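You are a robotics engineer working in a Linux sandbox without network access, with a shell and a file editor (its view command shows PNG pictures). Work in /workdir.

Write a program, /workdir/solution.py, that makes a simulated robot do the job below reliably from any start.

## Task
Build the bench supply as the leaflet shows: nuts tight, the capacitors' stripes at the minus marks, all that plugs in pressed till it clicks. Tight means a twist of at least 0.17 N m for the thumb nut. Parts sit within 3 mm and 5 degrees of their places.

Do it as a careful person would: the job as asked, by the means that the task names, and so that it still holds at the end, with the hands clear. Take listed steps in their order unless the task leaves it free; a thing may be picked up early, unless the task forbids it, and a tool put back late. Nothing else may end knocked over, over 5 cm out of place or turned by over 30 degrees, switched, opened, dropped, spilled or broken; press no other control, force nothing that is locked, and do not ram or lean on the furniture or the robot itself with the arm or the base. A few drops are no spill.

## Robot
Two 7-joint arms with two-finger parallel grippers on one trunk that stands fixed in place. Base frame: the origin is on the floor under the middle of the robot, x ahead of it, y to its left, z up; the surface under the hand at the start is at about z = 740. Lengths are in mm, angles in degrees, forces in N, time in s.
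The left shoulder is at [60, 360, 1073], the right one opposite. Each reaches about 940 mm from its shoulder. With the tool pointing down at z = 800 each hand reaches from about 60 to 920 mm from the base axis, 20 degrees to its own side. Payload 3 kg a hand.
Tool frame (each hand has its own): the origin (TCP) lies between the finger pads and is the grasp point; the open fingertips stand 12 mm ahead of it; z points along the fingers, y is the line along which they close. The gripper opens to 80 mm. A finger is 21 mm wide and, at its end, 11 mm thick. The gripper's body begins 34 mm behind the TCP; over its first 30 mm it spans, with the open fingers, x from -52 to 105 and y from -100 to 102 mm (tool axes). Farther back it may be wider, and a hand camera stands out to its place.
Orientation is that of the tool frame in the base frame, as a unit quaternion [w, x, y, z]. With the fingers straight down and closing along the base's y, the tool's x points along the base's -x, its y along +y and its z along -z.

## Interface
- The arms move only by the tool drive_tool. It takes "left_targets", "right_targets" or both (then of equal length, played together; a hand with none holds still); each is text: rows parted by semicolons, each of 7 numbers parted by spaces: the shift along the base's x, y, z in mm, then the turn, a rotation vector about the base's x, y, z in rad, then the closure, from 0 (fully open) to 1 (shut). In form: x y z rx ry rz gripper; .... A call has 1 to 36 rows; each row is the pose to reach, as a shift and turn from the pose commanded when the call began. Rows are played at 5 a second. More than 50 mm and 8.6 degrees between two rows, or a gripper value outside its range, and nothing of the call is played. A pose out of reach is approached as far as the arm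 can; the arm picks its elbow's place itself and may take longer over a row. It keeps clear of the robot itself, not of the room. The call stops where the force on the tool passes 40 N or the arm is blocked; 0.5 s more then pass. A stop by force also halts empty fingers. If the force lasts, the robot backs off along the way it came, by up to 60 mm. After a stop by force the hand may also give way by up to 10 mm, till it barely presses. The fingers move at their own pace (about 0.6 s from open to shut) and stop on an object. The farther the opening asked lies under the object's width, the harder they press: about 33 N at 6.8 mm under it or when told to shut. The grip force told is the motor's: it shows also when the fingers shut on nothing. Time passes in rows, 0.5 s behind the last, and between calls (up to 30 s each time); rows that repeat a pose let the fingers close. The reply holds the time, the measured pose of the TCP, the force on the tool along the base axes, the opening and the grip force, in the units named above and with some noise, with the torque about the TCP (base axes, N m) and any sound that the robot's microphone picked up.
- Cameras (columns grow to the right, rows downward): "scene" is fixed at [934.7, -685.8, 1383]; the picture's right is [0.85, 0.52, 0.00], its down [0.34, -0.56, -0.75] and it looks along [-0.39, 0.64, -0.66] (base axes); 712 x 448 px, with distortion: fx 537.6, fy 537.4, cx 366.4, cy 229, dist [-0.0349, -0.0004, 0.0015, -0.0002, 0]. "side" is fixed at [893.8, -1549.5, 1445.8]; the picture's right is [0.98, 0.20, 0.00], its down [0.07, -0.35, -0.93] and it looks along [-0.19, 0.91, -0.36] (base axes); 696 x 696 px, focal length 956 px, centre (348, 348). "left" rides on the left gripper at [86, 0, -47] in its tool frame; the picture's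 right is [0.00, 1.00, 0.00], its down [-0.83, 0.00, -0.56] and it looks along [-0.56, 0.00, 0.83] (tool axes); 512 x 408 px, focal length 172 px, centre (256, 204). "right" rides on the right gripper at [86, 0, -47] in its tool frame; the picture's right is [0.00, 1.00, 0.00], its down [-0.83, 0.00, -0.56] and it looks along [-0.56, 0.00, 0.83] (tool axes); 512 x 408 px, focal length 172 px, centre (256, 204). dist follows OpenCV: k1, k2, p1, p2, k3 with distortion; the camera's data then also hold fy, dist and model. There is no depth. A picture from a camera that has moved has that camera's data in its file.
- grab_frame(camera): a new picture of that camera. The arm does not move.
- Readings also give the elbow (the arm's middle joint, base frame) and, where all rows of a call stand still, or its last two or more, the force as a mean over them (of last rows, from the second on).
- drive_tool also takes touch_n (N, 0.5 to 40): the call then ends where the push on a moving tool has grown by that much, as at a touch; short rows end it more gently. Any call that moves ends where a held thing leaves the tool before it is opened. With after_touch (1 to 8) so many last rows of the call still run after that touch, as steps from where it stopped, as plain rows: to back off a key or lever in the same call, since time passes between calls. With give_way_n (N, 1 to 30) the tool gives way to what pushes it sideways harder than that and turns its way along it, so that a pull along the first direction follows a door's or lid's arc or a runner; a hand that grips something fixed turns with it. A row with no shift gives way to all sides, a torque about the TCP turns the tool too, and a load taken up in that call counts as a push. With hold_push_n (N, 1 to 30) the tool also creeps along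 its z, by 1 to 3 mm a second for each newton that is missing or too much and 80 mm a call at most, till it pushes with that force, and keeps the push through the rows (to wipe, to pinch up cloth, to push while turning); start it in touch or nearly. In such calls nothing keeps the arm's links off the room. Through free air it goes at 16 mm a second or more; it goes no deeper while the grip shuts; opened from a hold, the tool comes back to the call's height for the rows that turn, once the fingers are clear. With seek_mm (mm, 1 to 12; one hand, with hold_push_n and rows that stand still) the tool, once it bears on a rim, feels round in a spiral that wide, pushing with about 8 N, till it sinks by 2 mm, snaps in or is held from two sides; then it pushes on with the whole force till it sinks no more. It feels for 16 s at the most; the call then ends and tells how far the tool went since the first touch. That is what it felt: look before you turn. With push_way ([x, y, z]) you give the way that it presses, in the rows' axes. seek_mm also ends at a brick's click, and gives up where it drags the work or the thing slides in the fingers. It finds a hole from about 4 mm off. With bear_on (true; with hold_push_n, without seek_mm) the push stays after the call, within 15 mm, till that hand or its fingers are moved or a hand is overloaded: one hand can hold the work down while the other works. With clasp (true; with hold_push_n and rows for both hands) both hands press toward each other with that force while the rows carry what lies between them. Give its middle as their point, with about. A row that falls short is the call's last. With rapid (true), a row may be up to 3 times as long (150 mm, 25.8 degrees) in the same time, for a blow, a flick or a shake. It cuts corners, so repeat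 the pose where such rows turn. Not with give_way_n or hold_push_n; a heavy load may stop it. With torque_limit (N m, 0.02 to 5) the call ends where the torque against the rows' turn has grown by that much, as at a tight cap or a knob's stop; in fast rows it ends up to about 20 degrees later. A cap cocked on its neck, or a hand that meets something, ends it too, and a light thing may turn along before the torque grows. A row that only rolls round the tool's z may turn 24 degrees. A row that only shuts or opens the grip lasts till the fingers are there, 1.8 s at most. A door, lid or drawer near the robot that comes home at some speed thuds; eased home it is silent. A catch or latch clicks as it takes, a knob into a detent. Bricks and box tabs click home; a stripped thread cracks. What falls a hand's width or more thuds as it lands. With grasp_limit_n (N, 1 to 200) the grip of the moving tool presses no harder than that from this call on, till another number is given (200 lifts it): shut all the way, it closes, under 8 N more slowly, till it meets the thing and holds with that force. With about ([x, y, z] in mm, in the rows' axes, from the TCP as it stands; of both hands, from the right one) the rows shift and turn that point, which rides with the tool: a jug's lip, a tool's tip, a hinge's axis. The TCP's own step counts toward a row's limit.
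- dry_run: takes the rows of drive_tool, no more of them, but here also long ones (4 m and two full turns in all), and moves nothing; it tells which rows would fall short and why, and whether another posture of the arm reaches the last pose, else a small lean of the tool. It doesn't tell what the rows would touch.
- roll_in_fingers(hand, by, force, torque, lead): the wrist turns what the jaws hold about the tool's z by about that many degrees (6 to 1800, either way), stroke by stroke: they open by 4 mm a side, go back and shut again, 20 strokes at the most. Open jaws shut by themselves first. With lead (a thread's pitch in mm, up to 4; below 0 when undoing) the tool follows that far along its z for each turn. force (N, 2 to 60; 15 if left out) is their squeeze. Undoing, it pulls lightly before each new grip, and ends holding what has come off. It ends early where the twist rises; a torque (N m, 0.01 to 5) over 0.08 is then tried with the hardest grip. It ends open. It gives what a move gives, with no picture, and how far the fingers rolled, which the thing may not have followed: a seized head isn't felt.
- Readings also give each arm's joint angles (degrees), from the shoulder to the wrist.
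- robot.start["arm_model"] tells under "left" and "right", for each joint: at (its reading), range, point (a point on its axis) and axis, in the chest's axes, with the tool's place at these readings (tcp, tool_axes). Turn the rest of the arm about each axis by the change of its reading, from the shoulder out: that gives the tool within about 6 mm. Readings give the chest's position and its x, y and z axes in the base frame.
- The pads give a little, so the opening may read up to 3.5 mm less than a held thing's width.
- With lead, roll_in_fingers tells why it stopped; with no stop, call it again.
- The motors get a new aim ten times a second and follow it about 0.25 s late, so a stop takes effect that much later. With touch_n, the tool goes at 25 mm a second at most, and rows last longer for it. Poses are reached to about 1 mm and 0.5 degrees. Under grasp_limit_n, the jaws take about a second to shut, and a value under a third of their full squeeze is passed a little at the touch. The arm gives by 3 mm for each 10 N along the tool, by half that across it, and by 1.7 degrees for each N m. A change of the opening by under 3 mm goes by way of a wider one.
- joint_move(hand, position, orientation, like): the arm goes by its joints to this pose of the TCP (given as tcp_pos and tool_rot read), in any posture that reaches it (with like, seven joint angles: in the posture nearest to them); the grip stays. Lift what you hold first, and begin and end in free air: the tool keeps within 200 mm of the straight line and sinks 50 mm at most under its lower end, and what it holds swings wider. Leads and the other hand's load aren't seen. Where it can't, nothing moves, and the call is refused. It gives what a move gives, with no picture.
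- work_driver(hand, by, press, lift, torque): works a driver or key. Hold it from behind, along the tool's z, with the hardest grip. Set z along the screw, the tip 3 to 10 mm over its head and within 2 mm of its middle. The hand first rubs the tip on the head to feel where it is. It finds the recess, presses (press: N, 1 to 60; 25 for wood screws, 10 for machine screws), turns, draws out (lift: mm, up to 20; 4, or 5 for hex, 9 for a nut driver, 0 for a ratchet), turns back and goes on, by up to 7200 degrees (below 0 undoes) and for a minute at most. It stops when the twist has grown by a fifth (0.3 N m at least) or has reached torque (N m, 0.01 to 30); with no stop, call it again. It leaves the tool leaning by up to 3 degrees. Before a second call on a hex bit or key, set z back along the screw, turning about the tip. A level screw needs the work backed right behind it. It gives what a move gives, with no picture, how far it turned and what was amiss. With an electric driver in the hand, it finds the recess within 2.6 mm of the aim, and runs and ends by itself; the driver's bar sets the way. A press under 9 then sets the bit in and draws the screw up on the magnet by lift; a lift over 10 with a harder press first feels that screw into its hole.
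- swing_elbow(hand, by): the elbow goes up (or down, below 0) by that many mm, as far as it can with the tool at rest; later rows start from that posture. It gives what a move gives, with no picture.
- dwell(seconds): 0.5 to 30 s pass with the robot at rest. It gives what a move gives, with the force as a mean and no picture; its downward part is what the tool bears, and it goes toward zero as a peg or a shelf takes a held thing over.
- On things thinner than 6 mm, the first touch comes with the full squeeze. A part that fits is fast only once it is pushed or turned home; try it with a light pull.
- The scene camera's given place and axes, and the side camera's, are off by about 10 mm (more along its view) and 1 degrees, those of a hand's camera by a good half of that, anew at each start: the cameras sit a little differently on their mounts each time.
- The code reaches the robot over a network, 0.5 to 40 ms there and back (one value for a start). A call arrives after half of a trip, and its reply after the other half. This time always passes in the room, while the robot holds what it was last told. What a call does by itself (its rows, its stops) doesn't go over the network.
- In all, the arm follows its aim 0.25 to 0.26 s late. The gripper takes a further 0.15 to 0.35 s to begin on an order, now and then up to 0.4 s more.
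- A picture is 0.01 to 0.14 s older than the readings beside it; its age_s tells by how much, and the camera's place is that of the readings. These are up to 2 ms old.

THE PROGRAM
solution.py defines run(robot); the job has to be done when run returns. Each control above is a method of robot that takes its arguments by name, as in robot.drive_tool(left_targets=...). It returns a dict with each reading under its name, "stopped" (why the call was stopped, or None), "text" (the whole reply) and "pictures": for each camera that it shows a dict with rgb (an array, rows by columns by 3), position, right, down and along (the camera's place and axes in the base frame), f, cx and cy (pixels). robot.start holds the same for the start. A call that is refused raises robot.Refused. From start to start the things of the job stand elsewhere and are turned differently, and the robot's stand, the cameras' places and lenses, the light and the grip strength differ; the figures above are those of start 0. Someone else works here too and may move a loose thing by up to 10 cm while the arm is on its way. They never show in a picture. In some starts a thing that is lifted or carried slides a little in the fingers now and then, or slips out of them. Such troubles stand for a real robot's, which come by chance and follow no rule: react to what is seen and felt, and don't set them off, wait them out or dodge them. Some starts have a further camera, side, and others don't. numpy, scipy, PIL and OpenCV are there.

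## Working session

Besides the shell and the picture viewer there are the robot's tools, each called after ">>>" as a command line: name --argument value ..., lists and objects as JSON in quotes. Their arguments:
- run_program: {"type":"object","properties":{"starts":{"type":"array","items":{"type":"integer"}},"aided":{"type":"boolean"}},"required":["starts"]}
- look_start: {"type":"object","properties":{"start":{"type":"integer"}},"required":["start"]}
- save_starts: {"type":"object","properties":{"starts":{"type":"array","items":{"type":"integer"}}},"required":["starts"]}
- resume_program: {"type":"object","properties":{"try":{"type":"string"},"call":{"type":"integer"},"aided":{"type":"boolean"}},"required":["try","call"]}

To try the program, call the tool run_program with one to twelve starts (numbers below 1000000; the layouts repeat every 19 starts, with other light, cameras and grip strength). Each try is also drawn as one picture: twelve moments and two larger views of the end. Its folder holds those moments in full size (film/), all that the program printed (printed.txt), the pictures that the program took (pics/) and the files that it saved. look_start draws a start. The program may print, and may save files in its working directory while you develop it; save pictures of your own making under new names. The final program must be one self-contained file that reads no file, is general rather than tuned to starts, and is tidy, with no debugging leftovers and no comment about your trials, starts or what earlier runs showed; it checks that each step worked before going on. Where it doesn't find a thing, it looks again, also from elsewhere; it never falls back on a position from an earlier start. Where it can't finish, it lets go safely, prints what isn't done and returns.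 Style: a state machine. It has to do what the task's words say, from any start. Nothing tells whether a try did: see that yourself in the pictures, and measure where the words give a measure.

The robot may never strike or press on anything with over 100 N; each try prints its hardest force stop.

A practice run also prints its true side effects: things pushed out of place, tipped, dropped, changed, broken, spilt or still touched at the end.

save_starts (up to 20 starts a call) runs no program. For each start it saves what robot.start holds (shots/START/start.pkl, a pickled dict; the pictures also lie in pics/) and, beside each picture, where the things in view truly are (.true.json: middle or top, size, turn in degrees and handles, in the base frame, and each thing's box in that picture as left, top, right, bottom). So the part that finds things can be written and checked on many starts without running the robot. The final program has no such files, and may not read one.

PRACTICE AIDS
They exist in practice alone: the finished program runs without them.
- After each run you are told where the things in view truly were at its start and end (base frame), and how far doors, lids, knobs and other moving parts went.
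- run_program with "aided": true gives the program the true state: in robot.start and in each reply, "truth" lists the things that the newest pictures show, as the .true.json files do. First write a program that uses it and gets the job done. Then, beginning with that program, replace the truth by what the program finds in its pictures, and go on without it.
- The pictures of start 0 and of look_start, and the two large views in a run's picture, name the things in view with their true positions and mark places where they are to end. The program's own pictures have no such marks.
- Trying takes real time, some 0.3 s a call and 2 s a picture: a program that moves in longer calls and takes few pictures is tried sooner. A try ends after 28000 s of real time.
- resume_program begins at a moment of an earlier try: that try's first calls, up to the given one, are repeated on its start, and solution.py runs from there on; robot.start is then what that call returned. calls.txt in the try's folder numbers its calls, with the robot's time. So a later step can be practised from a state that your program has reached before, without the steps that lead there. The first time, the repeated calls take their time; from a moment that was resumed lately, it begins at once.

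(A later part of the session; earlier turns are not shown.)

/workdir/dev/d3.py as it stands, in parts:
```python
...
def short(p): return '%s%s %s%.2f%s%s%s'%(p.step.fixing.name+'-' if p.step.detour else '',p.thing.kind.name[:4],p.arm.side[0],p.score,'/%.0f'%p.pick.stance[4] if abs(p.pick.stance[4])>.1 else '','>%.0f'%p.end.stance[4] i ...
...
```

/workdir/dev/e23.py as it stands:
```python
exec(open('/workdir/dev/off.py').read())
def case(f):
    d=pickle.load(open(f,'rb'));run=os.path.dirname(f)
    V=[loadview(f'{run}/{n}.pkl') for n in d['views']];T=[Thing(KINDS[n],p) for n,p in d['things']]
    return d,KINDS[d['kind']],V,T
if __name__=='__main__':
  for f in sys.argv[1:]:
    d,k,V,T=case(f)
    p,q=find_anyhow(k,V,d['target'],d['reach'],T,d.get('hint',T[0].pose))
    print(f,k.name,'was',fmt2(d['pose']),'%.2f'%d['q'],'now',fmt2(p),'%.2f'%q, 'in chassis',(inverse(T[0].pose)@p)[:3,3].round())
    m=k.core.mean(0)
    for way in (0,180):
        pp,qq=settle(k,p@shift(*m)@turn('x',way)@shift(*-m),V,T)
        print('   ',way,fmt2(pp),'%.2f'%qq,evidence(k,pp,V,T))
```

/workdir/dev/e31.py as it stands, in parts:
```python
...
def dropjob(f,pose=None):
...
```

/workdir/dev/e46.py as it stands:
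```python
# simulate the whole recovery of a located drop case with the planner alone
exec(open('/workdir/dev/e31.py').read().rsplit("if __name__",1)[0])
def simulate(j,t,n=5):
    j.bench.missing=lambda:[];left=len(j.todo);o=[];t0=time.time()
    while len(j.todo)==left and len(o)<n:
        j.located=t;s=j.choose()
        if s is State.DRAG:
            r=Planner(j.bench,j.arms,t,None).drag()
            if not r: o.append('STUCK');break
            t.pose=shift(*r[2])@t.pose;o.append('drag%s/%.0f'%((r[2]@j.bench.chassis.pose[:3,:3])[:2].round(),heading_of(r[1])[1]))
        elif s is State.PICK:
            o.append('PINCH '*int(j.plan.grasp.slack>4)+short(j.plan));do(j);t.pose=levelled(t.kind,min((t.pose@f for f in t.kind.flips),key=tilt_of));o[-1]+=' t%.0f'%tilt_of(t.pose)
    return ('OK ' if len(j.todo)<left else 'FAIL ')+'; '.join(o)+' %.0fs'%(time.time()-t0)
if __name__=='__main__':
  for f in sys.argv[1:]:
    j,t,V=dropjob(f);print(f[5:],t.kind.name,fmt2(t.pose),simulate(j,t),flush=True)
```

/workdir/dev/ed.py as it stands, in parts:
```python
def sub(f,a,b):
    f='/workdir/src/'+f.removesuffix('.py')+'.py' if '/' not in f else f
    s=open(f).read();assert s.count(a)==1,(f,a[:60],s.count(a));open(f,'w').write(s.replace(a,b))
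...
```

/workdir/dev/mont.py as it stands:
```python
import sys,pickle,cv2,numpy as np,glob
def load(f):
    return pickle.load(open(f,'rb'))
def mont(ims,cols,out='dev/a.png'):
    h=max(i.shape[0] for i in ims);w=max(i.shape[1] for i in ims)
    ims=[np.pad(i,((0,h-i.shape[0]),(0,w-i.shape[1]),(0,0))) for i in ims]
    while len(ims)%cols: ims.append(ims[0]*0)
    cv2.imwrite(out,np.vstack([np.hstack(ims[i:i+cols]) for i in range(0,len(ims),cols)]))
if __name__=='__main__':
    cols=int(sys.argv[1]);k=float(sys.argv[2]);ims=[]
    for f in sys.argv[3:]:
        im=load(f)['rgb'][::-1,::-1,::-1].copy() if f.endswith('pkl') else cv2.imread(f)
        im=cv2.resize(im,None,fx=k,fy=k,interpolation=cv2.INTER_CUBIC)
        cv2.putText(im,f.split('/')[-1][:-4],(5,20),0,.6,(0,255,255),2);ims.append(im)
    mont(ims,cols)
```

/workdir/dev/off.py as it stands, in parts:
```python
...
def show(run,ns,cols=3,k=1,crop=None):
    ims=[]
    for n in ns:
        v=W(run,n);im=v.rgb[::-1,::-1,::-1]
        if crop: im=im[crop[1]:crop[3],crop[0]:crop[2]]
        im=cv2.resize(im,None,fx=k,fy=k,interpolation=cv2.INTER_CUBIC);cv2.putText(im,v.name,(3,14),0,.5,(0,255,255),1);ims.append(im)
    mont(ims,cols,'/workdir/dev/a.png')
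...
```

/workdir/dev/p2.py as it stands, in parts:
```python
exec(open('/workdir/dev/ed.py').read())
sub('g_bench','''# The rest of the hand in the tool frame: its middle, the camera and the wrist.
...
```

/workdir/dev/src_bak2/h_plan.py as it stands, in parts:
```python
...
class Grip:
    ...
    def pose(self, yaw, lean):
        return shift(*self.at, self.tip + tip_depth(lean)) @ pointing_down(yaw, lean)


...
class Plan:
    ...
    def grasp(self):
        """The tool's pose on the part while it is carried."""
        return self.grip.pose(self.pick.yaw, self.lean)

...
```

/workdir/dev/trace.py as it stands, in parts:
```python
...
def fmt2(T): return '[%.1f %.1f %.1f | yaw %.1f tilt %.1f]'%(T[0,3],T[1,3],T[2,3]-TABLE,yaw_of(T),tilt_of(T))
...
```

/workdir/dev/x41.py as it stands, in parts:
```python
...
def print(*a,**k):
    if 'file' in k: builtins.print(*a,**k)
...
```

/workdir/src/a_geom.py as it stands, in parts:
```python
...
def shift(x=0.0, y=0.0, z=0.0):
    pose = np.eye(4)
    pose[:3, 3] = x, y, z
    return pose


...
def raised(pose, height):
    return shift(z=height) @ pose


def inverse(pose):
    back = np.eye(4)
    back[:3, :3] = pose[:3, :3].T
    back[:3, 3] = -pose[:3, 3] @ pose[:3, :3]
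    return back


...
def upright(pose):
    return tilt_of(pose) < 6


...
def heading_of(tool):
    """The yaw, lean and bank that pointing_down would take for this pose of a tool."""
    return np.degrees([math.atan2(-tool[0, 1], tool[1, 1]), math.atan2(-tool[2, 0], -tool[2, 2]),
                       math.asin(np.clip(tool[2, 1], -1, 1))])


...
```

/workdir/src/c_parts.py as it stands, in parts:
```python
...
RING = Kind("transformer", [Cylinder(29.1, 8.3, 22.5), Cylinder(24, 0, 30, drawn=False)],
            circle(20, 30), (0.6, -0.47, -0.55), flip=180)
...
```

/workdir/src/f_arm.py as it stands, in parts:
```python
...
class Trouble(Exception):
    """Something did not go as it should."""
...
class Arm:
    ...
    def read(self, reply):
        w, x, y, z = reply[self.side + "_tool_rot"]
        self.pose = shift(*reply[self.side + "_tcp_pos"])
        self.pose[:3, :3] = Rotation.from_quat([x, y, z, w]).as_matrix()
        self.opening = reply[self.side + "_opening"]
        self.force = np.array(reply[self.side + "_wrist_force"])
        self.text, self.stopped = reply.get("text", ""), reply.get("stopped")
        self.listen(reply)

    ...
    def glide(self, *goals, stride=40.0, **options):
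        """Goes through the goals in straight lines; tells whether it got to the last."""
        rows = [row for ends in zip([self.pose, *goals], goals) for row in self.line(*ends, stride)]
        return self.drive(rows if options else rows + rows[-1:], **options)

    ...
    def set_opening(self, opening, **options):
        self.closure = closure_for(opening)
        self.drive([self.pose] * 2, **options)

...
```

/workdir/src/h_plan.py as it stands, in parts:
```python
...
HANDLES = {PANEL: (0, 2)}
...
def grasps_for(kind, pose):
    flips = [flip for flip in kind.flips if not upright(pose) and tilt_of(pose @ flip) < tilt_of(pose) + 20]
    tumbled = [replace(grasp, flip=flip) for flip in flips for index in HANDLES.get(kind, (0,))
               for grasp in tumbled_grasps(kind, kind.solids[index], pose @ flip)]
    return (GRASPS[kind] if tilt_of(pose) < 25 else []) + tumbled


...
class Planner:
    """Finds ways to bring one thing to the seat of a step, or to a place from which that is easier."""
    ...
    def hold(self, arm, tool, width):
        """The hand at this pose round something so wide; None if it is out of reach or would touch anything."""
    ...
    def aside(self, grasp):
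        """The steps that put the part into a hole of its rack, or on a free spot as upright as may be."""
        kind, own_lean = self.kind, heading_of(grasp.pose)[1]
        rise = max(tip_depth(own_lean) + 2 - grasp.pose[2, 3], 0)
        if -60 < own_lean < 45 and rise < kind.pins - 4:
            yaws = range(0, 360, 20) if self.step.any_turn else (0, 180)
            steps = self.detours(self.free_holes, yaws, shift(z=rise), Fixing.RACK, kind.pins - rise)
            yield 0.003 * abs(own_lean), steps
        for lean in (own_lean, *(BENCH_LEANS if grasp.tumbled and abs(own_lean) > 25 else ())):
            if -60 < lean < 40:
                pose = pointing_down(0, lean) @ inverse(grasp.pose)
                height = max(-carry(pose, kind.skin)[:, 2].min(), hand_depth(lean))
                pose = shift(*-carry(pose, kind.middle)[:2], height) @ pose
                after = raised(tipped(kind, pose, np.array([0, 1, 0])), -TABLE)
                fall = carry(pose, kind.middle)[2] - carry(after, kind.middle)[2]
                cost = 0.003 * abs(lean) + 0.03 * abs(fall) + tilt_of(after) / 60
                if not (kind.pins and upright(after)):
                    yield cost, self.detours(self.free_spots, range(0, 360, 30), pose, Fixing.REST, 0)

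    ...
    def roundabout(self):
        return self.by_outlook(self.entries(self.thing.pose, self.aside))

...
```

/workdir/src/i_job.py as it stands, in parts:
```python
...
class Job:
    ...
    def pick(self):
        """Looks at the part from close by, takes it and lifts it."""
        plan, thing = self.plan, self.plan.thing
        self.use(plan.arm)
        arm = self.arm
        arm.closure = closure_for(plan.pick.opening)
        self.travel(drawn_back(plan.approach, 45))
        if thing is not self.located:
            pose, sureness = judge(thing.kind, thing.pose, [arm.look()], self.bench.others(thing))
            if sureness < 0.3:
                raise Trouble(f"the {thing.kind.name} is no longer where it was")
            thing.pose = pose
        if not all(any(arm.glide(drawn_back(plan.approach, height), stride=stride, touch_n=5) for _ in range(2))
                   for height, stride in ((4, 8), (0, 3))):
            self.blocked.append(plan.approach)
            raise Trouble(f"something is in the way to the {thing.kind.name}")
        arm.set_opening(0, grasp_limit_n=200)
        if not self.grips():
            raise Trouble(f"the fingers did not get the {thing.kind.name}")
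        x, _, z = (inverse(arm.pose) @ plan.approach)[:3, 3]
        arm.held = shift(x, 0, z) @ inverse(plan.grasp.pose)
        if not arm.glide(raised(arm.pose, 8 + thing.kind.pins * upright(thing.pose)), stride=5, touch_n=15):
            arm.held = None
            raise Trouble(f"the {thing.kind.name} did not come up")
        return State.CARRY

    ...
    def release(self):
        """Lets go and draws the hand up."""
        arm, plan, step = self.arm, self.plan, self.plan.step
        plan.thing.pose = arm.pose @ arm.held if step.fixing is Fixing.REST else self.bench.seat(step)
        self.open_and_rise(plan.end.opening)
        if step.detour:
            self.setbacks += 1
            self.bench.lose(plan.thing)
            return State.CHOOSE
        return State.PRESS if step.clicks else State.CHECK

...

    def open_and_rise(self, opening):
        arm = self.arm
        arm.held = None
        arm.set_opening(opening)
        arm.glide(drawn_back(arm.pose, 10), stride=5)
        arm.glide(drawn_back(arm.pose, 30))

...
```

```bash
cd /workdir; export OMP_NUM_THREADS=1; cat > /tmp/t1.py <<'E'
exec(open('/workdir/dev/e31.py').read().rsplit("if __name__",1)[0])
for f in sys.argv[1:]:
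    j,t,V=dropjob(f);P=Planner(j.bench,j.arms,t,j.todo[0]);G=grasps_for(t.kind,t.pose);print(f,t.kind.name,fmt2(t.pose),len(G),'grasps')
    for g in G:
        T=t.pose@g.approach
        h=[P.hold(a,T,g.span) for a in j.arms]
        print(' w %.0f own lean %.0f pick'%(g.width,heading_of(g.pose)[1]),heading_of(T).round(),'cost %.2f'%g.cost,g.pose[:3,3].round(1),[x and round(x.ease,2) for x in h],[round(c,2) for c,_ in P.aside(g)])
    for p in P.roundabout(): print(short(p),'%.2f'%p.score)
E
python3 /tmp/t1.py runs/037_start228/any_w141.pkl runs/037_start228/any_w146.pkl
```

```text
runs/037_start228/any_w141.pkl rectifier [425.8 104.4 11.3 | yaw -120.8 tilt 90.0] 32 grasps
 w 20 own lean -90 pick [-31.   0.   0.] cost 0.00 [ 0.   9.8 11.8] [1.0, 1.0] [np.float64(1.5), np.float64(1.56), np.float64(1.61), np.float64(1.59), np.float64(1.69), np.float64(1.63), np.float64(3.2), np.float64(1.65), np.float64(3.51), np.float64(1.75)]
 w 20 own lean -90 pick [-31.   0.   0.] cost 0.00 [ 0.  11.3 10.3] [1.0, 1.0] [np.float64(1.5), np.float64(1.56), np.float64(1.61), np.float64(1.59), np.float64(1.69), np.float64(1.63), np.float64(3.2), np.float64(1.65), np.float64(3.45), np.float64(1.75)]
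 w 20 own lean -105 pick [-31. -15.   0.] cost 0.05 [ 0.  14.3  5.8] [1.0, 1.0] [np.float64(1.57), np.float64(1.55), np.float64(3.17), np.float64(1.6), np.float64(3.19), np.float64(1.63), np.float64(3.21), np.float64(1.62), np.float64(3.39), np.float64(1.74)]
 w 20 own lean -105 pick [-31. -15.   0.] cost 0.05 [ 0.  11.3 10.3] [1.0, 1.0] [np.float64(1.57), np.float64(1.55), np.float64(3.17), np.float64(1.6), np.float64(3.19), np.float64(1.63), np.float64(3.21), np.float64(1.62), np.float64(3.55), np.float64(1.73)]
 w 20 own lean -75 pick [-31.  15.   0.] cost 0.05 [ 0.  14.3  8.8] [1.0, 1.0] [np.float64(1.51), np.float64(1.55), np.float64(1.55), np.float64(1.62), np.float64(1.64), np.float64(1.65), np.float64(1.68), np.float64(1.66), np.float64(1.75), np.float64(1.81)]
 w 20 own lean -75 pick [-31.  15.   0.] cost 0.05 [ 0.  11.3 11.8] [0.97, 1.0] [np.float64(1.51), np.float64(1.55), np.float64(1.55), np.float64(1.62), np.float64(1.64), np.float64(1.65), np.float64(1.68), np.float64(1.66), np.float64(1.87), np.float64(1.76)]
 w 20 own lean -120 pick [-31. -30.   0.] cost 0.09 [ 0.  15.8 -1.7] [1.0, 1.0] [np.float64(3.12), np.float64(1.61), np.float64(3.18), np.float64(1.59), np.float64(3.18), np.float64(1.63), np.float64(3.19), np.float64(1.63), np.float64(3.27), np.float64(1.75)]
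 w 20 own lean -120 pick [-31. -30.   0.] cost 0.09 [ 0.  12.8  4.3] [1.0, 1.0] [np.float64(3.12), np.float64(1.61), np.float64(3.18), np.float64(1.59), np.float64(3.18), np.float64(1.63), np.float64(3.19), np.float64(1.63), np.float64(3.47), np.float64(1.76)]
 w 20 own lean -65 pick [-31.  25.   0.] cost 0.08 [ 0.  12.8 11.8] [None, 1.0] [np.float64(1.49), np.float64(1.55), np.float64(1.54), np.float64(1.61), np.float64(1.58), np.float64(1.64), np.float64(1.62), np.float64(1.68), np.float64(1.75)]
 w 20 own lean -65 pick [-31.  25.   0.] cost 0.08 [ 0.  14.3 11.8] [None, 1.0] [np.float64(1.49), np.float64(1.55), np.float64(1.54), np.float64(1.61), np.float64(1.58), np.float64(1.64), np.float64(1.62), np.float64(1.68), np.float64(1.7)]
 w 20 own lean -129 pick [-31. -39.   0.] cost 0.12 [ 0.  15.8 -1.7] [1.0, 1.0] [np.float64(3.13), np.float64(1.64), np.float64(3.17), np.float64(1.63), np.float64(3.16), np.float64(1.62), np.float64(3.16), np.float64(1.63), np.float64(3.33), np.float64(1.7)]
 w 20 own lean -129 pick [-31. -39.   0.] cost 0.12 [ 0.  12.8  4.3] [1.0, 1.0] [np.float64(3.13), np.float64(1.64), np.float64(3.17), np.float64(1.63), np.float64(3.16), np.float64(1.62), np.float64(3.17), np.float64(1.63), np.float64(3.53), np.float64(1.75)]
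 w 20 own lean -59 pick [-31.  31.   0.] cost 0.09 [ 0.  12.8 13.3] [None, 1.0] [np.float64(1.48), np.float64(1.56), np.float64(1.54), np.float64(1.61), np.float64(1.58), np.float64(1.63), np.float64(1.59), np.float64(1.72)]
 w 20 own lean -59 pick [-31.  31.   0.] cost 0.09 [ 0.  15.8 13.3] [None, 1.0] [np.float64(1.48), np.float64(1.56), np.float64(1.54), np.float64(1.61), np.float64(1.58), np.float64(1.63), np.float64(1.59), np.float64(1.63)]
 w 20 own lean -136 pick [-31. -46.   0.] cost 0.14 [ 0.  15.8 -1.7] [None, 0.48] [np.float64(3.11), np.float64(3.15), np.float64(3.14), np.float64(1.67), np.float64(3.14), np.float64(1.66), np.float64(3.14), np.float64(1.64), np.float64(3.36), np.float64(1.65)]
 w 20 own lean -136 pick [-31. -46.   0.] cost 0.14 [ 0.  14.3 -3.2] [None, 0.18] [np.float64(3.11), np.float64(3.15), np.float64(3.14), np.float64(1.67), np.float64(3.14), np.float64(1.66), np.float64(3.14), np.float64(1.64), np.float64(3.33), np.float64(1.69)]
 w 20 own lean -54 pick [-31.  36.   0.] cost 0.11 [ 0.  17.3  8.8] [None, 0.68] [np.float64(1.51), np.float64(1.58), np.float64(1.56), np.float64(1.63), np.float64(1.6), np.float64(1.61), np.float64(1.61)]
 w 20 own lean -54 pick [-31.  36.   0.] cost 0.26 [ 0.  20.3 13.3] [None, 1.0] [np.float64(1.51), np.float64(1.58), np.float64(1.56), np.float64(1.63), np.float64(1.6), np.float64(1.61), np.float64(1.61)]
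 w 20 own lean -143 pick [-31. -53.   0.] cost 0.25 [ 0.  18.8 10.3] [None, 0.25] [np.float64(3.11), np.float64(3.16), np.float64(3.17), np.float64(1.67), np.float64(3.36), np.float64(1.66), np.float64(3.45), np.float64(1.68), np.float64(3.78), np.float64(1.66)]
 w 20 own lean -143 pick [-31. -53.   0.] cost 0.16 [ 0.  17.3 -1.7] [None, None] [np.float64(3.11), np.float64(3.16), np.float64(3.12), np.float64(1.67), np.float64(3.13), np.float64(1.66), np.float64(3.12), np.float64(1.68), np.float64(3.42), np.float64(1.66)]
 w 20 own lean 90 pick [149.   0.  -0.] cost 0.00 [ 0.  15.7  2.8] [1.0, 1.0] [np.float64(1.5), np.float64(1.61), np.float64(1.56), np.float64(3.21), np.float64(1.57), np.float64(3.25), np.float64(1.58), np.float64(3.25), np.float64(1.72), np.float64(3.31)]
 w 20 own lean 75 pick [149. -15.  -0.] cost 0.05 [ 0.  15.7  4.3] [1.0, 1.0] [np.float64(1.51), np.float64(1.55), np.float64(1.55), np.float64(1.66), np.float64(1.58), np.float64(1.72), np.float64(1.6), np.float64(3.24), np.float64(1.77), np.float64(3.27)]
 w 20 own lean 105 pick [149.  15.  -0.] cost 0.05 [ 0.  15.7 -1.7] [1.0, 1.0] [np.float64(1.57), np.float64(3.17), np.float64(1.55), np.float64(3.23), np.float64(1.57), np.float64(3.25), np.float64(1.59), np.float64(3.23), np.float64(1.71), np.float64(3.28)]
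 w 20 own lean 60 pick [149. -30.  -0.] cost 0.09 [ 0.  17.2  7.3] [None, 1.0] [np.float64(1.5), np.float64(1.56), np.float64(1.57), np.float64(1.59), np.float64(1.6), np.float64(1.66), np.float64(1.61), np.float64(1.72), np.float64(1.77), np.float64(1.74)]
 w 20 own lean 115 pick [149.  25.  -0.] cost 0.08 [ 0.  17.2  1.3] [0.08, 0.08] [np.float64(1.61), np.float64(3.16), np.float64(1.61), np.float64(3.2), np.float64(1.58), np.float64(3.2), np.float64(1.6), np.float64(3.2), np.float64(1.63), np.float64(3.46)]
 w 20 own lean 51 pick [149. -39.  -0.] cost 0.12 [ 0.  17.2 10.3] [None, 1.0] [np.float64(1.52), np.float64(1.55), np.float64(1.58), np.float64(1.6), np.float64(1.6), np.float64(1.62), np.float64(1.61), np.float64(1.68), np.float64(1.71)]
 w 20 own lean 121 pick [149.  31.  -0.] cost 0.09 [ 0.  17.2  2.8] [None, None] [np.float64(3.1), np.float64(3.16), np.float64(1.63), np.float64(3.18), np.float64(1.61), np.float64(3.19), np.float64(1.59), np.float64(3.2), np.float64(1.63), np.float64(3.55)]
 w 20 own lean 44 pick [149. -46.  -0.] cost 0.14 [ 0.  17.2 14.8] [None, 1.0] [np.float64(1.51), np.float64(1.53), np.float64(1.57), np.float64(1.58), np.float64(1.62), np.float64(1.61), np.float64(1.64), np.float64(1.71)]
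 w 20 own lean 126 pick [149.  36.  -0.] cost 0.11 [ 0.  17.2  1.3] [None, None] [np.float64(3.13), np.float64(3.18), np.float64(1.63), np.float64(3.19), np.float64(1.61), np.float64(3.19), np.float64(1.6), np.float64(3.2), np.float64(1.61), np.float64(3.53)]
 w 20 own lean 126 pick [149.  36.  -0.] cost 0.26 [ 0.  20.2  4.3] [None, None] [np.float64(3.13), np.float64(3.18), np.float64(1.63), np.float64(3.19), np.float64(1.61), np.float64(3.2), np.float64(1.6), np.float64(3.28), np.float64(1.61), np.float64(3.62)]
 w 20 own lean 37 pick [149. -53.  -0.] cost 0.16 [ 0.  17.2 13.3] [None, 0.81] [np.float64(1.55), np.float64(1.57), np.float64(1.59), np.float64(1.61), np.float64(1.64), np.float64(1.63), np.float64(1.66)]
 w 20 own lean 37 pick [149. -53.  -0.] cost 0.25 [ 0.  18.7 13.3] [None, 1.0] [np.float64(1.55), np.float64(1.57), np.float64(1.59), np.float64(1.61), np.float64(1.64), np.float64(1.63), np.float64(1.66)]
REST-rect l-1.05 -1.05
REST-rect l-1.05 -1.05
REST-rect l-1.05 -1.05
REST-rect l-1.05 -1.05
REST-rect l-1.05 -1.05
REST-rect r-1.05 -1.05
REST-rect r-1.05 -1.05
REST-rect r-1.05 -1.05
REST-rect l-1.05 -1.05
REST-rect r-1.05 -1.05
runs/037_start228/any_w146.pkl rectifier [420.5 102.4 11.2 | yaw -30.5 tilt 90.0] 32 grasps
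 w 20 own lean 90 pick [59.  0. -0.] cost 0.00 [ -0.  -15.7   2.8] [1.0, 1.0] [np.float64(1.5), np.float64(1.61), np.float64(1.56), np.float64(3.21), np.float64(1.57), np.float64(3.25), np.float64(1.58), np.float64(3.25), np.float64(1.72), np.float64(3.31)]
 w 20 own lean 75 pick [ 59. -15.  -0.] cost 0.05 [ -0.  -15.7   4.3] [1.0, 1.0] [np.float64(1.51), np.float64(1.55), np.float64(1.55), np.float64(1.66), np.float64(1.58), np.float64(1.72), np.float64(1.6), np.float64(3.24), np.float64(1.77), np.float64(3.27)]
 w 20 own lean 105 pick [59. 15. -0.] cost 0.05 [ -0.  -15.7  -1.7] [1.0, 1.0] [np.float64(1.57), np.float64(3.17), np.float64(1.55), np.float64(3.23), np.float64(1.57), np.float64(3.25), np.float64(1.59), np.float64(3.23), np.float64(1.71), np.float64(3.28)]
 w 20 own lean 60 pick [ 59. -30.  -0.] cost 0.09 [ -0.  -17.2   7.3] [1.0, 1.0] [np.float64(1.5), np.float64(1.56), np.float64(1.57), np.float64(1.59), np.float64(1.6), np.float64(1.66), np.float64(1.61), np.float64(1.72), np.float64(1.77), np.float64(1.74)]
 w 20 own lean 115 pick [59. 25. -0.] cost 0.08 [ -0.  -17.2   1.3] [np.float64(0.94), 1.0] [np.float64(1.61), np.float64(3.16), np.float64(1.61), np.float64(3.2), np.float64(1.58), np.float64(3.2), np.float64(1.6), np.float64(3.2), np.float64(1.63), np.float64(3.46)]
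 w 20 own lean 51 pick [ 59. -39.  -0.] cost 0.12 [ -0.  -17.2  10.3] [1.0, 1.0] [np.float64(1.52), np.float64(1.55), np.float64(1.58), np.float64(1.6), np.float64(1.6), np.float64(1.62), np.float64(1.61), np.float64(1.68), np.float64(1.71)]
 w 20 own lean 121 pick [59. 31. -0.] cost 0.09 [ -0.  -17.2   2.8] [np.float64(0.87), 0.29] [np.float64(3.1), np.float64(3.16), np.float64(1.63), np.float64(3.18), np.float64(1.61), np.float64(3.19), np.float64(1.59), np.float64(3.2), np.float64(1.63), np.float64(3.55)]
 w 20 own lean 44 pick [ 59. -46.  -0.] cost 0.14 [ -0.  -17.2  14.8] [1.0, 0.98] [np.float64(1.51), np.float64(1.53), np.float64(1.57), np.float64(1.58), np.float64(1.62), np.float64(1.61), np.float64(1.64), np.float64(1.71)]
 w 20 own lean 126 pick [59. 36. -0.] cost 0.11 [ -0.  -17.2   1.3] [0.51, None] [np.float64(3.13), np.float64(3.18), np.float64(1.63), np.float64(3.19), np.float64(1.61), np.float64(3.19), np.float64(1.6), np.float64(3.2), np.float64(1.61), np.float64(3.53)]
 w 20 own lean 126 pick [59. 36. -0.] cost 0.26 [ -0.  -20.2   4.3] [np.float64(0.82), None] [np.float64(3.13), np.float64(3.18), np.float64(1.63), np.float64(3.19), np.float64(1.61), np.float64(3.2), np.float64(1.6), np.float64(3.28), np.float64(1.61), np.float64(3.62)]
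 w 20 own lean 37 pick [ 59. -53.  -0.] cost 0.16 [ -0.  -17.2  13.3] [0.79, 0.0] [np.float64(1.55), np.float64(1.57), np.float64(1.59), np.float64(1.61), np.float64(1.64), np.float64(1.63), np.float64(1.66)]
 w 20 own lean 37 pick [ 59. -53.  -0.] cost 0.25 [ -0.  -18.7  13.3] [1.0, 0.01] [np.float64(1.55), np.float64(1.57), np.float64(1.59), np.float64(1.61), np.float64(1.64), np.float64(1.63), np.float64(1.66)]
 w 20 own lean -90 pick [-121.    0.    0.] cost 0.00 [-0.  -9.8 11.8] [1.0, 1.0] [np.float64(1.5), np.float64(1.56), np.float64(1.61), np.float64(1.59), np.float64(1.69), np.float64(1.63), np.float64(3.2), np.float64(1.65), np.float64(3.51), np.float64(1.75)]
 w 20 own lean -90 pick [-121.    0.    0.] cost 0.00 [ -0.  -11.3  10.3] [1.0, 1.0] [np.float64(1.5), np.float64(1.56), np.float64(1.61), np.float64(1.59), np.float64(1.69), np.float64(1.63), np.float64(3.2), np.float64(1.65), np.float64(3.45), np.float64(1.75)]
 w 20 own lean -105 pick [-121.  -15.    0.] cost 0.05 [ -0.  -14.3   5.8] [1.0, 1.0] [np.float64(1.57), np.float64(1.55), np.float64(3.17), np.float64(1.6), np.float64(3.19), np.float64(1.63), np.float64(3.21), np.float64(1.62), np.float64(3.39), np.float64(1.74)]
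 w 20 own lean -105 pick [-121.  -15.    0.] cost 0.05 [ -0.  -11.3  10.3] [1.0, 1.0] [np.float64(1.57), np.float64(1.55), np.float64(3.17), np.float64(1.6), np.float64(3.19), np.float64(1.63), np.float64(3.21), np.float64(1.62), np.float64(3.55), np.float64(1.73)]
 w 20 own lean -75 pick [-121.   15.    0.] cost 0.05 [ -0.  -14.3   8.8] [1.0, 1.0] [np.float64(1.51), np.float64(1.55), np.float64(1.55), np.float64(1.62), np.float64(1.64), np.float64(1.65), np.float64(1.68), np.float64(1.66), np.float64(1.75), np.float64(1.81)]
 w 20 own lean -75 pick [-121.   15.    0.] cost 0.05 [ -0.  -11.3  11.8] [1.0, 1.0] [np.float64(1.51), np.float64(1.55), np.float64(1.55), np.float64(1.62), np.float64(1.64), np.float64(1.65), np.float64(1.68), np.float64(1.66), np.float64(1.87), np.float64(1.76)]
 w 20 own lean -120 pick [-121.  -30.    0.] cost 0.09 [ -0.  -15.8  -1.7] [0.56, 0.38] [np.float64(3.12), np.float64(1.61), np.float64(3.18), np.float64(1.59), np.float64(3.18), np.float64(1.63), np.float64(3.19), np.float64(1.63), np.float64(3.27), np.float64(1.75)]
 w 20 own lean -120 pick [-121.  -30.    0.] cost 0.09 [ -0.  -12.8   4.3] [0.93, 0.42] [np.float64(3.12), np.float64(1.61), np.float64(3.18), np.float64(1.59), np.float64(3.18), np.float64(1.63), np.float64(3.19), np.float64(1.63), np.float64(3.47), np.float64(1.76)]
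 w 20 own lean -65 pick [-121.   25.    0.] cost 0.08 [ -0.  -12.8  11.8] [1.0, 1.0] [np.float64(1.49), np.float64(1.55), np.float64(1.54), np.float64(1.61), np.float64(1.58), np.float64(1.64), np.float64(1.62), np.float64(1.68), np.float64(1.75)]
 w 20 own lean -65 pick [-121.   25.    0.] cost 0.08 [ -0.  -14.3  11.8] [1.0, 1.0] [np.float64(1.49), np.float64(1.55), np.float64(1.54), np.float64(1.61), np.float64(1.58), np.float64(1.64), np.float64(1.62), np.float64(1.68), np.float64(1.7)]
 w 20 own lean -129 pick [-121.  -39.    0.] cost 0.12 [ -0.  -15.8  -1.7] [0.16, None] [np.float64(3.13), np.float64(1.64), np.float64(3.17), np.float64(1.63), np.float64(3.16), np.float64(1.62), np.float64(3.16), np.float64(1.63), np.float64(3.33), np.float64(1.7)]
 w 20 own lean -129 pick [-121.  -39.    0.] cost 0.12 [ -0.  -12.8   4.3] [0.3, None] [np.float64(3.13), np.float64(1.64), np.float64(3.17), np.float64(1.63), np.float64(3.16), np.float64(1.62), np.float64(3.17), np.float64(1.63), np.float64(3.53), np.float64(1.75)]
 w 20 own lean -59 pick [-121.   31.    0.] cost 0.09 [ -0.  -12.8  13.3] [1.0, 1.0] [np.float64(1.48), np.float64(1.56), np.float64(1.54), np.float64(1.61), np.float64(1.58), np.float64(1.63), np.float64(1.59), np.float64(1.72)]
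 w 20 own lean -59 pick [-121.   31.    0.] cost 0.09 [ -0.  -15.8  13.3] [1.0, 1.0] [np.float64(1.48), np.float64(1.56), np.float64(1.54), np.float64(1.61), np.float64(1.58), np.float64(1.63), np.float64(1.59), np.float64(1.63)]
 w 20 own lean -136 pick [-121.  -46.    0.] cost 0.14 [ -0.  -15.8  -1.7] [0.12, None] [np.float64(3.11), np.float64(3.15), np.float64(3.14), np.float64(1.67), np.float64(3.14), np.float64(1.66), np.float64(3.14), np.float64(1.64), np.float64(3.36), np.float64(1.65)]
 w 20 own lean -136 pick [-121.  -46.    0.] cost 0.14 [ -0.  -14.3  -3.2] [0.12, None] [np.float64(3.11), np.float64(3.15), np.float64(3.14), np.float64(1.67), np.float64(3.14), np.float64(1.66), np.float64(3.14), np.float64(1.64), np.float64(3.33), np.float64(1.69)]
 w 20 own lean -54 pick [-121.   36.    0.] cost 0.11 [ -0.  -17.3   8.8] [0.67, 0.67] [np.float64(1.51), np.float64(1.58), np.float64(1.56), np.float64(1.63), np.float64(1.6), np.float64(1.61), np.float64(1.61)]
 w 20 own lean -54 pick [-121.   36.    0.] cost 0.26 [ -0.  -20.3  13.3] [1.0, 1.0] [np.float64(1.51), np.float64(1.58), np.float64(1.56), np.float64(1.63), np.float64(1.6), np.float64(1.61), np.float64(1.61)]
 w 20 own lean -143 pick [-121.  -53.    0.] cost 0.25 [ -0.  -18.8  10.3] [0.12, None] [np.float64(3.11), np.float64(3.16), np.float64(3.17), np.float64(1.67), np.float64(3.36), np.float64(1.66), np.float64(3.45), np.float64(1.68), np.float64(3.78), np.float64(1.66)]
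 w 20 own lean -143 pick [-121.  -53.    0.] cost 0.16 [ -0.  -17.3  -1.7] [None, None] [np.float64(3.11), np.float64(3.16), np.float64(3.12), np.float64(1.67), np.float64(3.13), np.float64(1.66), np.float64(3.12), np.float64(1.68), np.float64(3.42), np.float64(1.66)]
REST-rect l-1.05 -1.05
REST-rect l-1.05 -1.05
REST-rect l-1.05 -1.05
REST-rect l-1.05 -1.05
REST-rect l-1.05 -1.05
REST-rect l-1.05 -1.05
REST-rect r-1.05 -1.05
REST-rect r-1.05 -1.05
REST-rect r-1.05 -1.05
REST-rect r-1.05 -1.05
```

```bash
cd /workdir; export OMP_NUM_THREADS=1; awk '/DROP panel/{p=1} p' runs/037_start230/log.txt | awk '/any_?how panel \[.w157/{p=1} p' | head -48 | cut -c1-200; cat > /tmp/t2.py <<'E'
exec(open('/workdir/dev/off.py').read())
show('037_start230',[157,158,161,162,163,166],3)
E
python3 /tmp/t2.py
```

```text
judge anyhow panel ['w157', 'w158', 'w159', 'w160'] [441. 119. 740.] 90 [469.2 121.9 19.2 | yaw -175.6 tilt 78.1] [442. 120. 765.] 0.81 cpu 9
judge located panel [469.2 121.9 19.2 | yaw -175.6 tilt 78.1]
>> choose panel
   #699 dry_run {} every row is in reach
   #699 dry_run {} every row is in reach
plan panel REST right score 0.46 ease 1.00/1.00 w 3 skew 0 z 19 lean 25->-46 bank 0 yaw 4->-60 open 15/15 cost 0.08 [469.2 121.9 19.2 | yaw -175.6 tilt 78.1] cpu 9
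>> pick panel
   #700 t=1586 drive r n=14 last=[4.7, -38.2, -4.4]  -> 459.9 54.8 88.4 F[-0.4, 0.1, 0.4] M[0.02, -0.01, 0.0] op 15.3 g 0 
   #701 t=1588 drive r n=8 last=[0.3, 0.2, -40.0] {'touch_n': 5} -> 461.8 54.7 48.9 F[-0.3, 0.1, -0.3] M[-0.01, -0.02, 0.01] op 15.3 g 0 
   #702 t=1589 drive r n=3 last=[-1.6, 0.3, -4.5] {'touch_n': 5} -> 460.0 56.0 44.7 F[-0.3, 0.6, 0.6] M[-0.02, 0.01, 0.01] op 15.3 g 0 
   #703 t=1591 drive r n=2 last=[0.0, 0.0, 0.0] {'grasp_limit_n': 200} -> 460.0 56.0 44.7 F[0.2, 0.1, 0.3] M[-0.01, 0.02, -0.05] op 2.3 g 20 
   #704 t=1592 drive r n=3 last=[0.0, 0.0, 8.0] {'touch_n': 15} -> 458.8 55.6 51.7 F[0.4, -0.2, -0.5] M[-0.04, -0.06, -0.01] op 2.3 g 20 
      err [13.1 22.2 23.4] [-46.1  63.   50.7]
>> carry panel
   #705 t=1596 drive r n=17 last=[-63.6, 10.2, -15.5]  -> 395.3 65.8 37.1 F[0.2, 0.7, -0.6] M[-0.03, 0.04, 0.02] op 2.3 g 20 
   look w161_right
fit check_slid panel [ 0.  -0.  -1.2] [0. 0. 0.] 0.80
fit check_slid panel [ 0.3 -0.1 -2.1] [0. 0. 0.] 0.50
fit check_slid panel [ 0.2 -0.1 -1.5] [0. 0. 0.] 0.46
fit check_hold panel [-0.9  0.1  0.7] [ 0.  -0.1 -0.3] 0.80
>> insert panel
   #707 t=1597 drive r n=2 last=[-0.1, -0.0, -4.9] {'touch_n': 4} -> 395.4 66.1 32.1 F[0.4, 1.1, -0.4] M[-0.06, 0.03, -0.02] op 2.3 g 20 
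      err [-0.2  0.3  7.9] [ 0.1 -0.   0. ]
   #708 t=1598 drive r n=3 last=[-0.2, -0.3, -3.9] {'touch_n': 4} -> 395.3 66.2 27.4 F[0.2, -0.1, -1.4] M[-0.01, 0.03, 0.03] op 2.3 g 20 
      err [-0.5  0.3  3.1] [0.1 0.  0.2]
   #709 t=1599 drive r n=2 last=[-0.1, -0.4, -1.7] {'touch_n': 4} -> 395.0 66.4 25.9 F[0.1, -0.8, -0.5] M[-0.03, 0.07, 0.01] op 2.3 g 20 
      err [-0.1  0.4  2. ] [-0.3  0.1 -0.4]
   #710 t=1600 drive r n=8 last=[0.2, -0.6, -10.7] {'touch_n': 4} -> 394.9 65.0 25.0 F[0.5, 0.4, 0.1] M[0.0, 0.1, 0.01] op 2.3 g 20 stopped in row 4 (right hand): the force on the tool changed by as m
      err [ 0.8 -0.7  1.1] [-0.3  0.1 -0.4]
>> release panel
   #711 t=1601 drive r n=2 last=[0.0, 0.0, 0.0]  -> 394.9 64.9 24.9 F[-0.1, 0.1, -1.2] M[-0.02, 0.0, 0.01] op 15.5 g 0 
   #712 t=1603 drive r n=6 last=[0.0, 0.0, 10.0]  -> 395.9 65.1 35.7 F[0.8, -0.1, -0.1] M[0.0, 0.02, -0.01] op 15.5 g 0 
   #713 t=1604 drive r n=3 last=[0.1, 0.0, 30.0]  -> 394.9 64.6 66.4 F[0.3, -0.4, -0.5] M[-0.02, -0.02, -0.02] op 15.5 g 0 
>> choose panel
>> locate panel
   #714 t=1607 drive r n=11 last=[61.0, 27.0, 28.1]  -> 455.9 92.1 93.7 F[0.0, 0.2, 0.6] M[-0.01, 0.04, -0.02] op 79.7 g 0 
   look w162_right
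   #716 t=1611 drive r n=18 last=[7.9, 44.8, 0.8]  -> 464.1 137.3 94.7 F[-0.3, -0.2, -0.1] M[0.02, 0.01, -0.01] op 79.7 g 0 
   look w163_right
   #718 t=1616 drive r n=18 last=[-46.2, -0.4, -0.2]  -> 418.2 136.1 94.9 F[0.2, 0.3, -0.3] M[-0.01, 0.0, 0.01] op 79.7 g 0 
   look w164_right
   #720 t=1620 drive r n=18 last=[7.7, -44.5, -0.4]  -> 425.5 93.0 93.5 F[-0.1, 0.5, -0.2] M[0.01, -0.01, 0.01] op 79.7 g 0 
   look w165_right
judge anyhow panel ['w162', 'w163', 'w164', 'w165'] [441. 118. 740.] 90 [441.2 121.0 19.3 | yaw 120.6 tilt 78.1] [427. 145. 765.] 0.81 cpu 9
judge located panel [441.2 121.0 19.3 | yaw 120.6 tilt 78.1]
>> choose panel
   #722 t=1646 drive r n=32 last=[174.5, -113.0, 161.5]  -> 599.2 -20.9 255.1 F[0.3, -0.4, -0.2] M[0.01, -0.01, -0.02] op 79.7 g 0 
   #723 t=1649 joint r n=1 last=[] {'position': [350.0, -400.0, 1050.0], 'orientation': [6.123233995736766e-17, 0.0, 1.0, 0.0], 'like': [0, -48, 0, 163, 0, 65, 0]} -> 349.6 -400.2 309.8 F[0.7, -0.1, 1
```

View /workdir/dev/a.png

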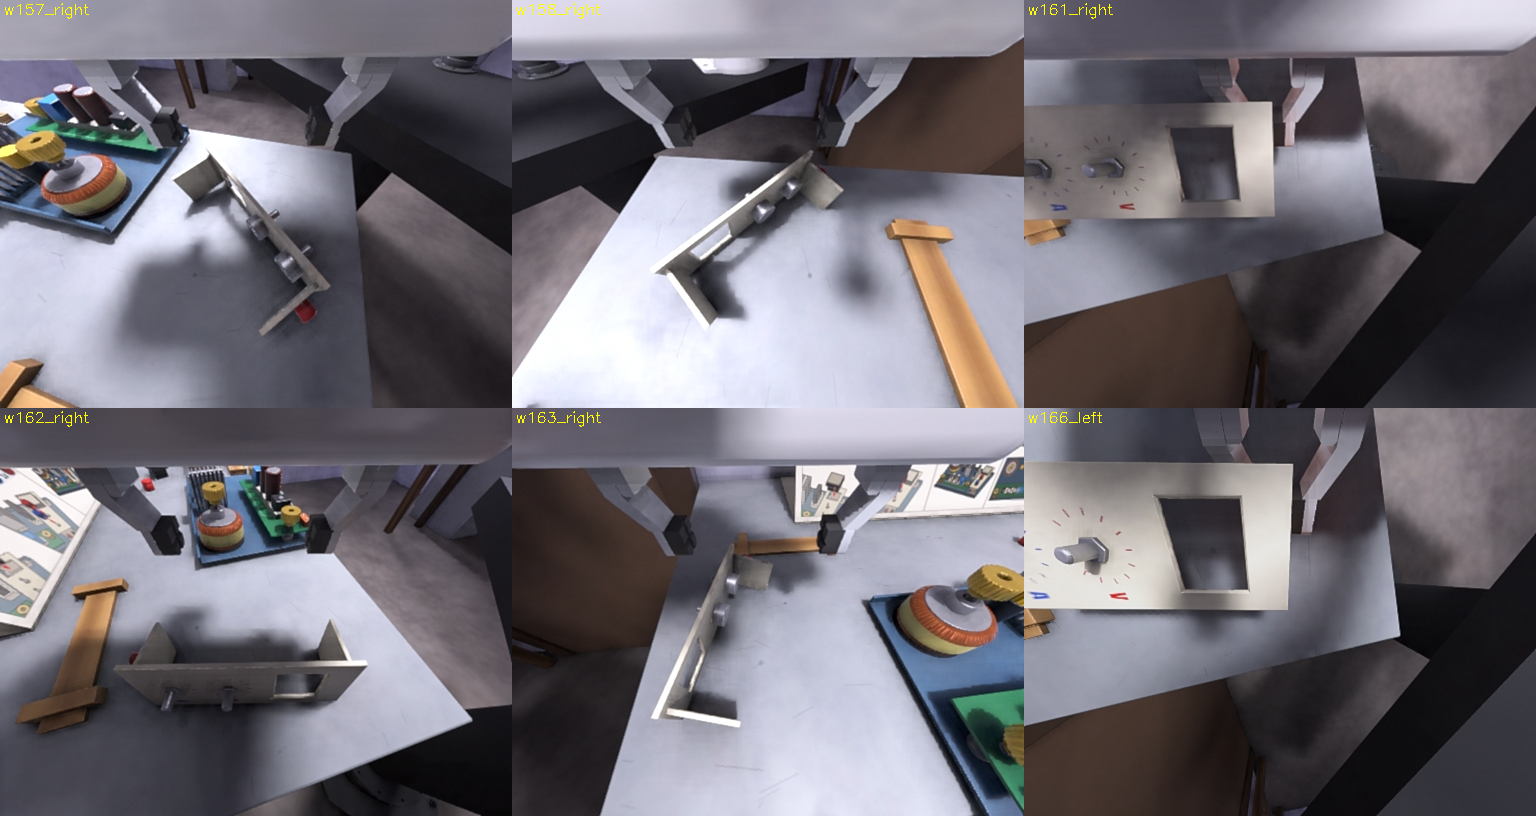

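```bash
cd /workdir; grep -n -A8 "def drawn_back" src/*.py; grep -n "drawn_back" src/*.py; grep -n -A3 "def raised" src/a_geom.py
```

```text
src/a_geom.py:118:def drawn_back(tool, way):
src/a_geom.py-119-    """The tool's pose after it has gone up this far in the plane between its fingers."""
src/a_geom.py-120-    up = UP - tool[2, 1] * tool[:3, 1]
src/a_geom.py-121-    return shift(*way * up / np.linalg.norm(up)) @ tool
src/a_geom.py-122-
src/a_geom.py-123-
src/a_geom.py:118:def drawn_back(tool, way):
src/i_job.py:153:        self.travel(drawn_back(plan.approach, 45))
src/i_job.py:159:        if not all(any(arm.glide(drawn_back(plan.approach, height), stride=stride, touch_n=5) for _ in range(2))
src/i_job.py:403:        arm.glide(drawn_back(arm.pose, 10), stride=5)
src/i_job.py:404:        arm.glide(drawn_back(arm.pose, 30))
51:def raised(pose, height):
52-    return shift(z=height) @ pose
53-
54-
```

```bash
cd /workdir; export OMP_NUM_THREADS=1; cat > /tmp/ed2.py <<'E'
exec(open('dev/ed.py').read())
sub('f_arm','''        self.force = np.array(reply[self.side + "_wrist_force"])
''','''        self.force, self.moment = (np.linalg.norm(reply[self.side + name]) for name in ("_wrist_force", "_moment"))
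''')
sub('i_job','''        """Looks at the part from close by, takes it and lifts it."""''','''        """Looks at the part from close by, takes it and lifts it. What pulls back at the hand is not the part alone."""''')
sub('i_job','''        x, _, z = (inverse(arm.pose) @ plan.approach)[:3, 3]
        arm.held = shift(x, 0, z) @ inverse(plan.grasp.pose)
        if not arm.glide(raised(arm.pose, 8 + thing.kind.pins * upright(thing.pose)), stride=5, touch_n=15):
            arm.held = None
            raise Trouble(f"the {thing.kind.name} did not come up")
''','''        taken, (x, _, z) = arm.pose, (inverse(arm.pose) @ plan.approach)[:3, 3]
        arm.held = shift(x, 0, z) @ inverse(plan.grasp.pose)
        lifted = arm.glide(raised(taken, 8 + thing.kind.pins * upright(thing.pose)), stride=5, touch_n=15)
        if not lifted or arm.moment > 0.25 or arm.force > (8 if thing.kind is RING else 3.7):
            arm.held = None
            arm.glide(taken, stride=3, touch_n=10)
            self.blocked.append(plan.approach)
            raise Trouble(f"the {thing.kind.name} did not come free")
''')
sub('i_job','''        """Lets go and draws the hand up."""''','''        """Lets go and draws the hand up; from under the top of a part that was held by its leg, first back."""''')
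sub('i_job','''        self.open_and_rise(plan.end.opening)
''','''        self.open_and_rise(plan.end.opening, 40 * (step.kind in HANDLES and plan.grasp.tumbled))
''')
sub('i_job','''    def open_and_rise(self, opening):
        arm = self.arm
        arm.held = None
        arm.set_opening(opening)
''','''    def open_and_rise(self, opening, back=0):
        arm = self.arm
        arm.held = None
        arm.set_opening(opening)
        if back:
            arm.glide(arm.pose @ shift(z=-back), stride=5, touch_n=5)
''')
sub('h_plan','rise < kind.pins - 4:','rise < kind.pins - 3.5:')
E
python3 /tmp/ed2.py; grep -n "\.force\|\.moment" dev/*.py | head; grep -n "wrist_force\|_moment" dev/d3.py dev/hook.py dev/trace.py; python3 dev/mk.py; python3 dev/lint.py; python3 dev/e46.py runs/037_start228/any_w141.pkl runs/037_start228/any_w146.pkl runs/037_start230/any_w157.pkl; cat dev/ev.py
```

```text
dev/x21.py:16:        arm.glide(at(dx,dy,3,yaw),stride=1.5);o='T %d up %.1f %s aim %.1f %.1f F%s'%(i,hu,up,dx,dy,arm.force)
dev/x21.py:20:        o+=' f%d %s %s F%s'%(f,j.sounds[n:],err(),arm.force)
dev/x23.py:10:        M=np.array(robot.dwell(seconds=1)['right_moment']);log('  lever in chassis frame',(np.array([-M[1],M[0],0])/arm.force[2]*1000@b.chassis.pose[:3,:3]).round(),'tcp over plate %.1f'%(arm.pose[2,3]-TABLE-9))
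dev/hook.py:21:                p=rep[h+'_tcp_pos'];log('   #%d t=%.0f %s %s n=%d last=%s %s -> %.1f %.1f %.1f F%s M%s op %.1f g %.0f %s'%(s.n,rep['time'],k[:5],h[0],len(rows),[round(float(v),1) for v in rows[-1].split()[:3]],o or '',p[0],p[1],p[2]-TABLE,rep[h+'_wrist_force'],rep[h+'_moment'],rep[h+'_opening'],rep[h+'_grasp_force'],' / '.join(ex)))
unused local edges eye
unused local sections first_yaw
unused def survey
unused def choose
unused def locate
unused def fasten
unused def release
unused def check
unused def mend
unused def recover
unused def let_go
unused def finish
2308
037_start228/any_w141.pkl rectifier [425.8 104.4 11.3 | yaw -120.8 tilt 90.0] FAIL REST-rect l-1.05 t90; REST-rect l-1.03 t90; REST-rect l-1.03 t90; REST-rect l-1.03 t90; REST-rect l-1.03 t90 52s
037_start228/any_w146.pkl rectifier [420.5 102.4 11.2 | yaw -30.5 tilt 90.0] FAIL REST-rect l-1.05 t90; REST-rect l-1.03 t90; REST-rect l-1.03 t90; REST-rect l-1.03 t90; REST-rect l-1.03 t90 59s
037_start230/any_w157.pkl panel [469.2 121.9 19.2 | yaw -175.6 tilt 78.1] OK REST-pane l0.46/25>-46w3 t0; pane r0.88w56 t0 9s
# find_anyhow against truth on the aided drop runs:  ev.py [kind ...]  (OLD=1: logged result)
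exec(open('/workdir/dev/e23.py').read().split("if __name__")[0])
import collections,multiprocessing
NAME={globals()[v[0]].name:k for k,v in TR.items()}
def truth_of(f,d):
    tr=None
    for n in d['views']: tr=pickle.load(open(os.path.dirname(f)+f'/{n}.pkl','rb')).get('truth') or tr
    k=d['kind'];c=[t for t in tr or [] if t['name']==NAME.get(k)]
    known=[carry(p,KINDS[k].middle) for n,p in d['things'] if n==k]
    c=[t for t in c if all(np.linalg.norm(t['centre']-m)>8 for m in known)]
    return c[0] if len(c)==1 else None
def one(f):
    d,k,V,T=case(f);t=truth_of(f,d);t0=time.time()
    p,q=(d['pose'],d['q']) if os.environ.get('OLD') else find_anyhow(k,V,d['target'],d['reach'],T,d.get('hint',T[0].pose))
    e=np.linalg.norm(carry(p,k.middle)-t['centre']);dt=abs(tilt_of(p)-t.get('tilt',0))
    if k in (SPACER,RING): dt=min(dt,abs(180-tilt_of(p)-t.get('tilt',0)))
    if k is FAN: dt=0
    off=np.abs((np.array(t['centre'])-d['target'])[:2]).max()
    return f,k.name,e,dt,q,off<d['reach'] and t['centre'][2]>735,t.get('tilt',0),time.time()-t0
if __name__=='__main__':
    F=[]
    for f in sorted(glob.glob('runs/03[23]_*/any_*.pkl')+glob.glob('runs/03[5-9]_*/any_*.pkl')):
        d=pickle.load(open(f,'rb'))
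        if (len(sys.argv)<2 or any(a in d['kind'] for a in sys.argv[1:])) and truth_of(f,d) and not ('033_start107' in f and f[-8:]>'w105'): F.append(f)
    S=collections.defaultdict(collections.Counter);R=[]
    for r in multiprocessing.Pool(int(os.environ.get('NP',2))).imap(one,F,1):
        R.append(r);f,k,e,dt,q,inside,tilt,t=r;sys.stdout.flush()
        ok=e<3.2 and dt<14;c=('right' if ok else 'WRONG' if inside else 'absent')+('' if q>SURE else '?');S[k][c]+=1
        if c not in('right','absent?') or os.environ.get('ALL'): print(f[5:-4],k,c,'err %.1f dtilt %.0f q %.2f tilt %d'%(e,dt,q,tilt))
    for k in S: print(k,dict(S[k]))
    print('cpu',np.mean([r[-1] for r in R]))
```

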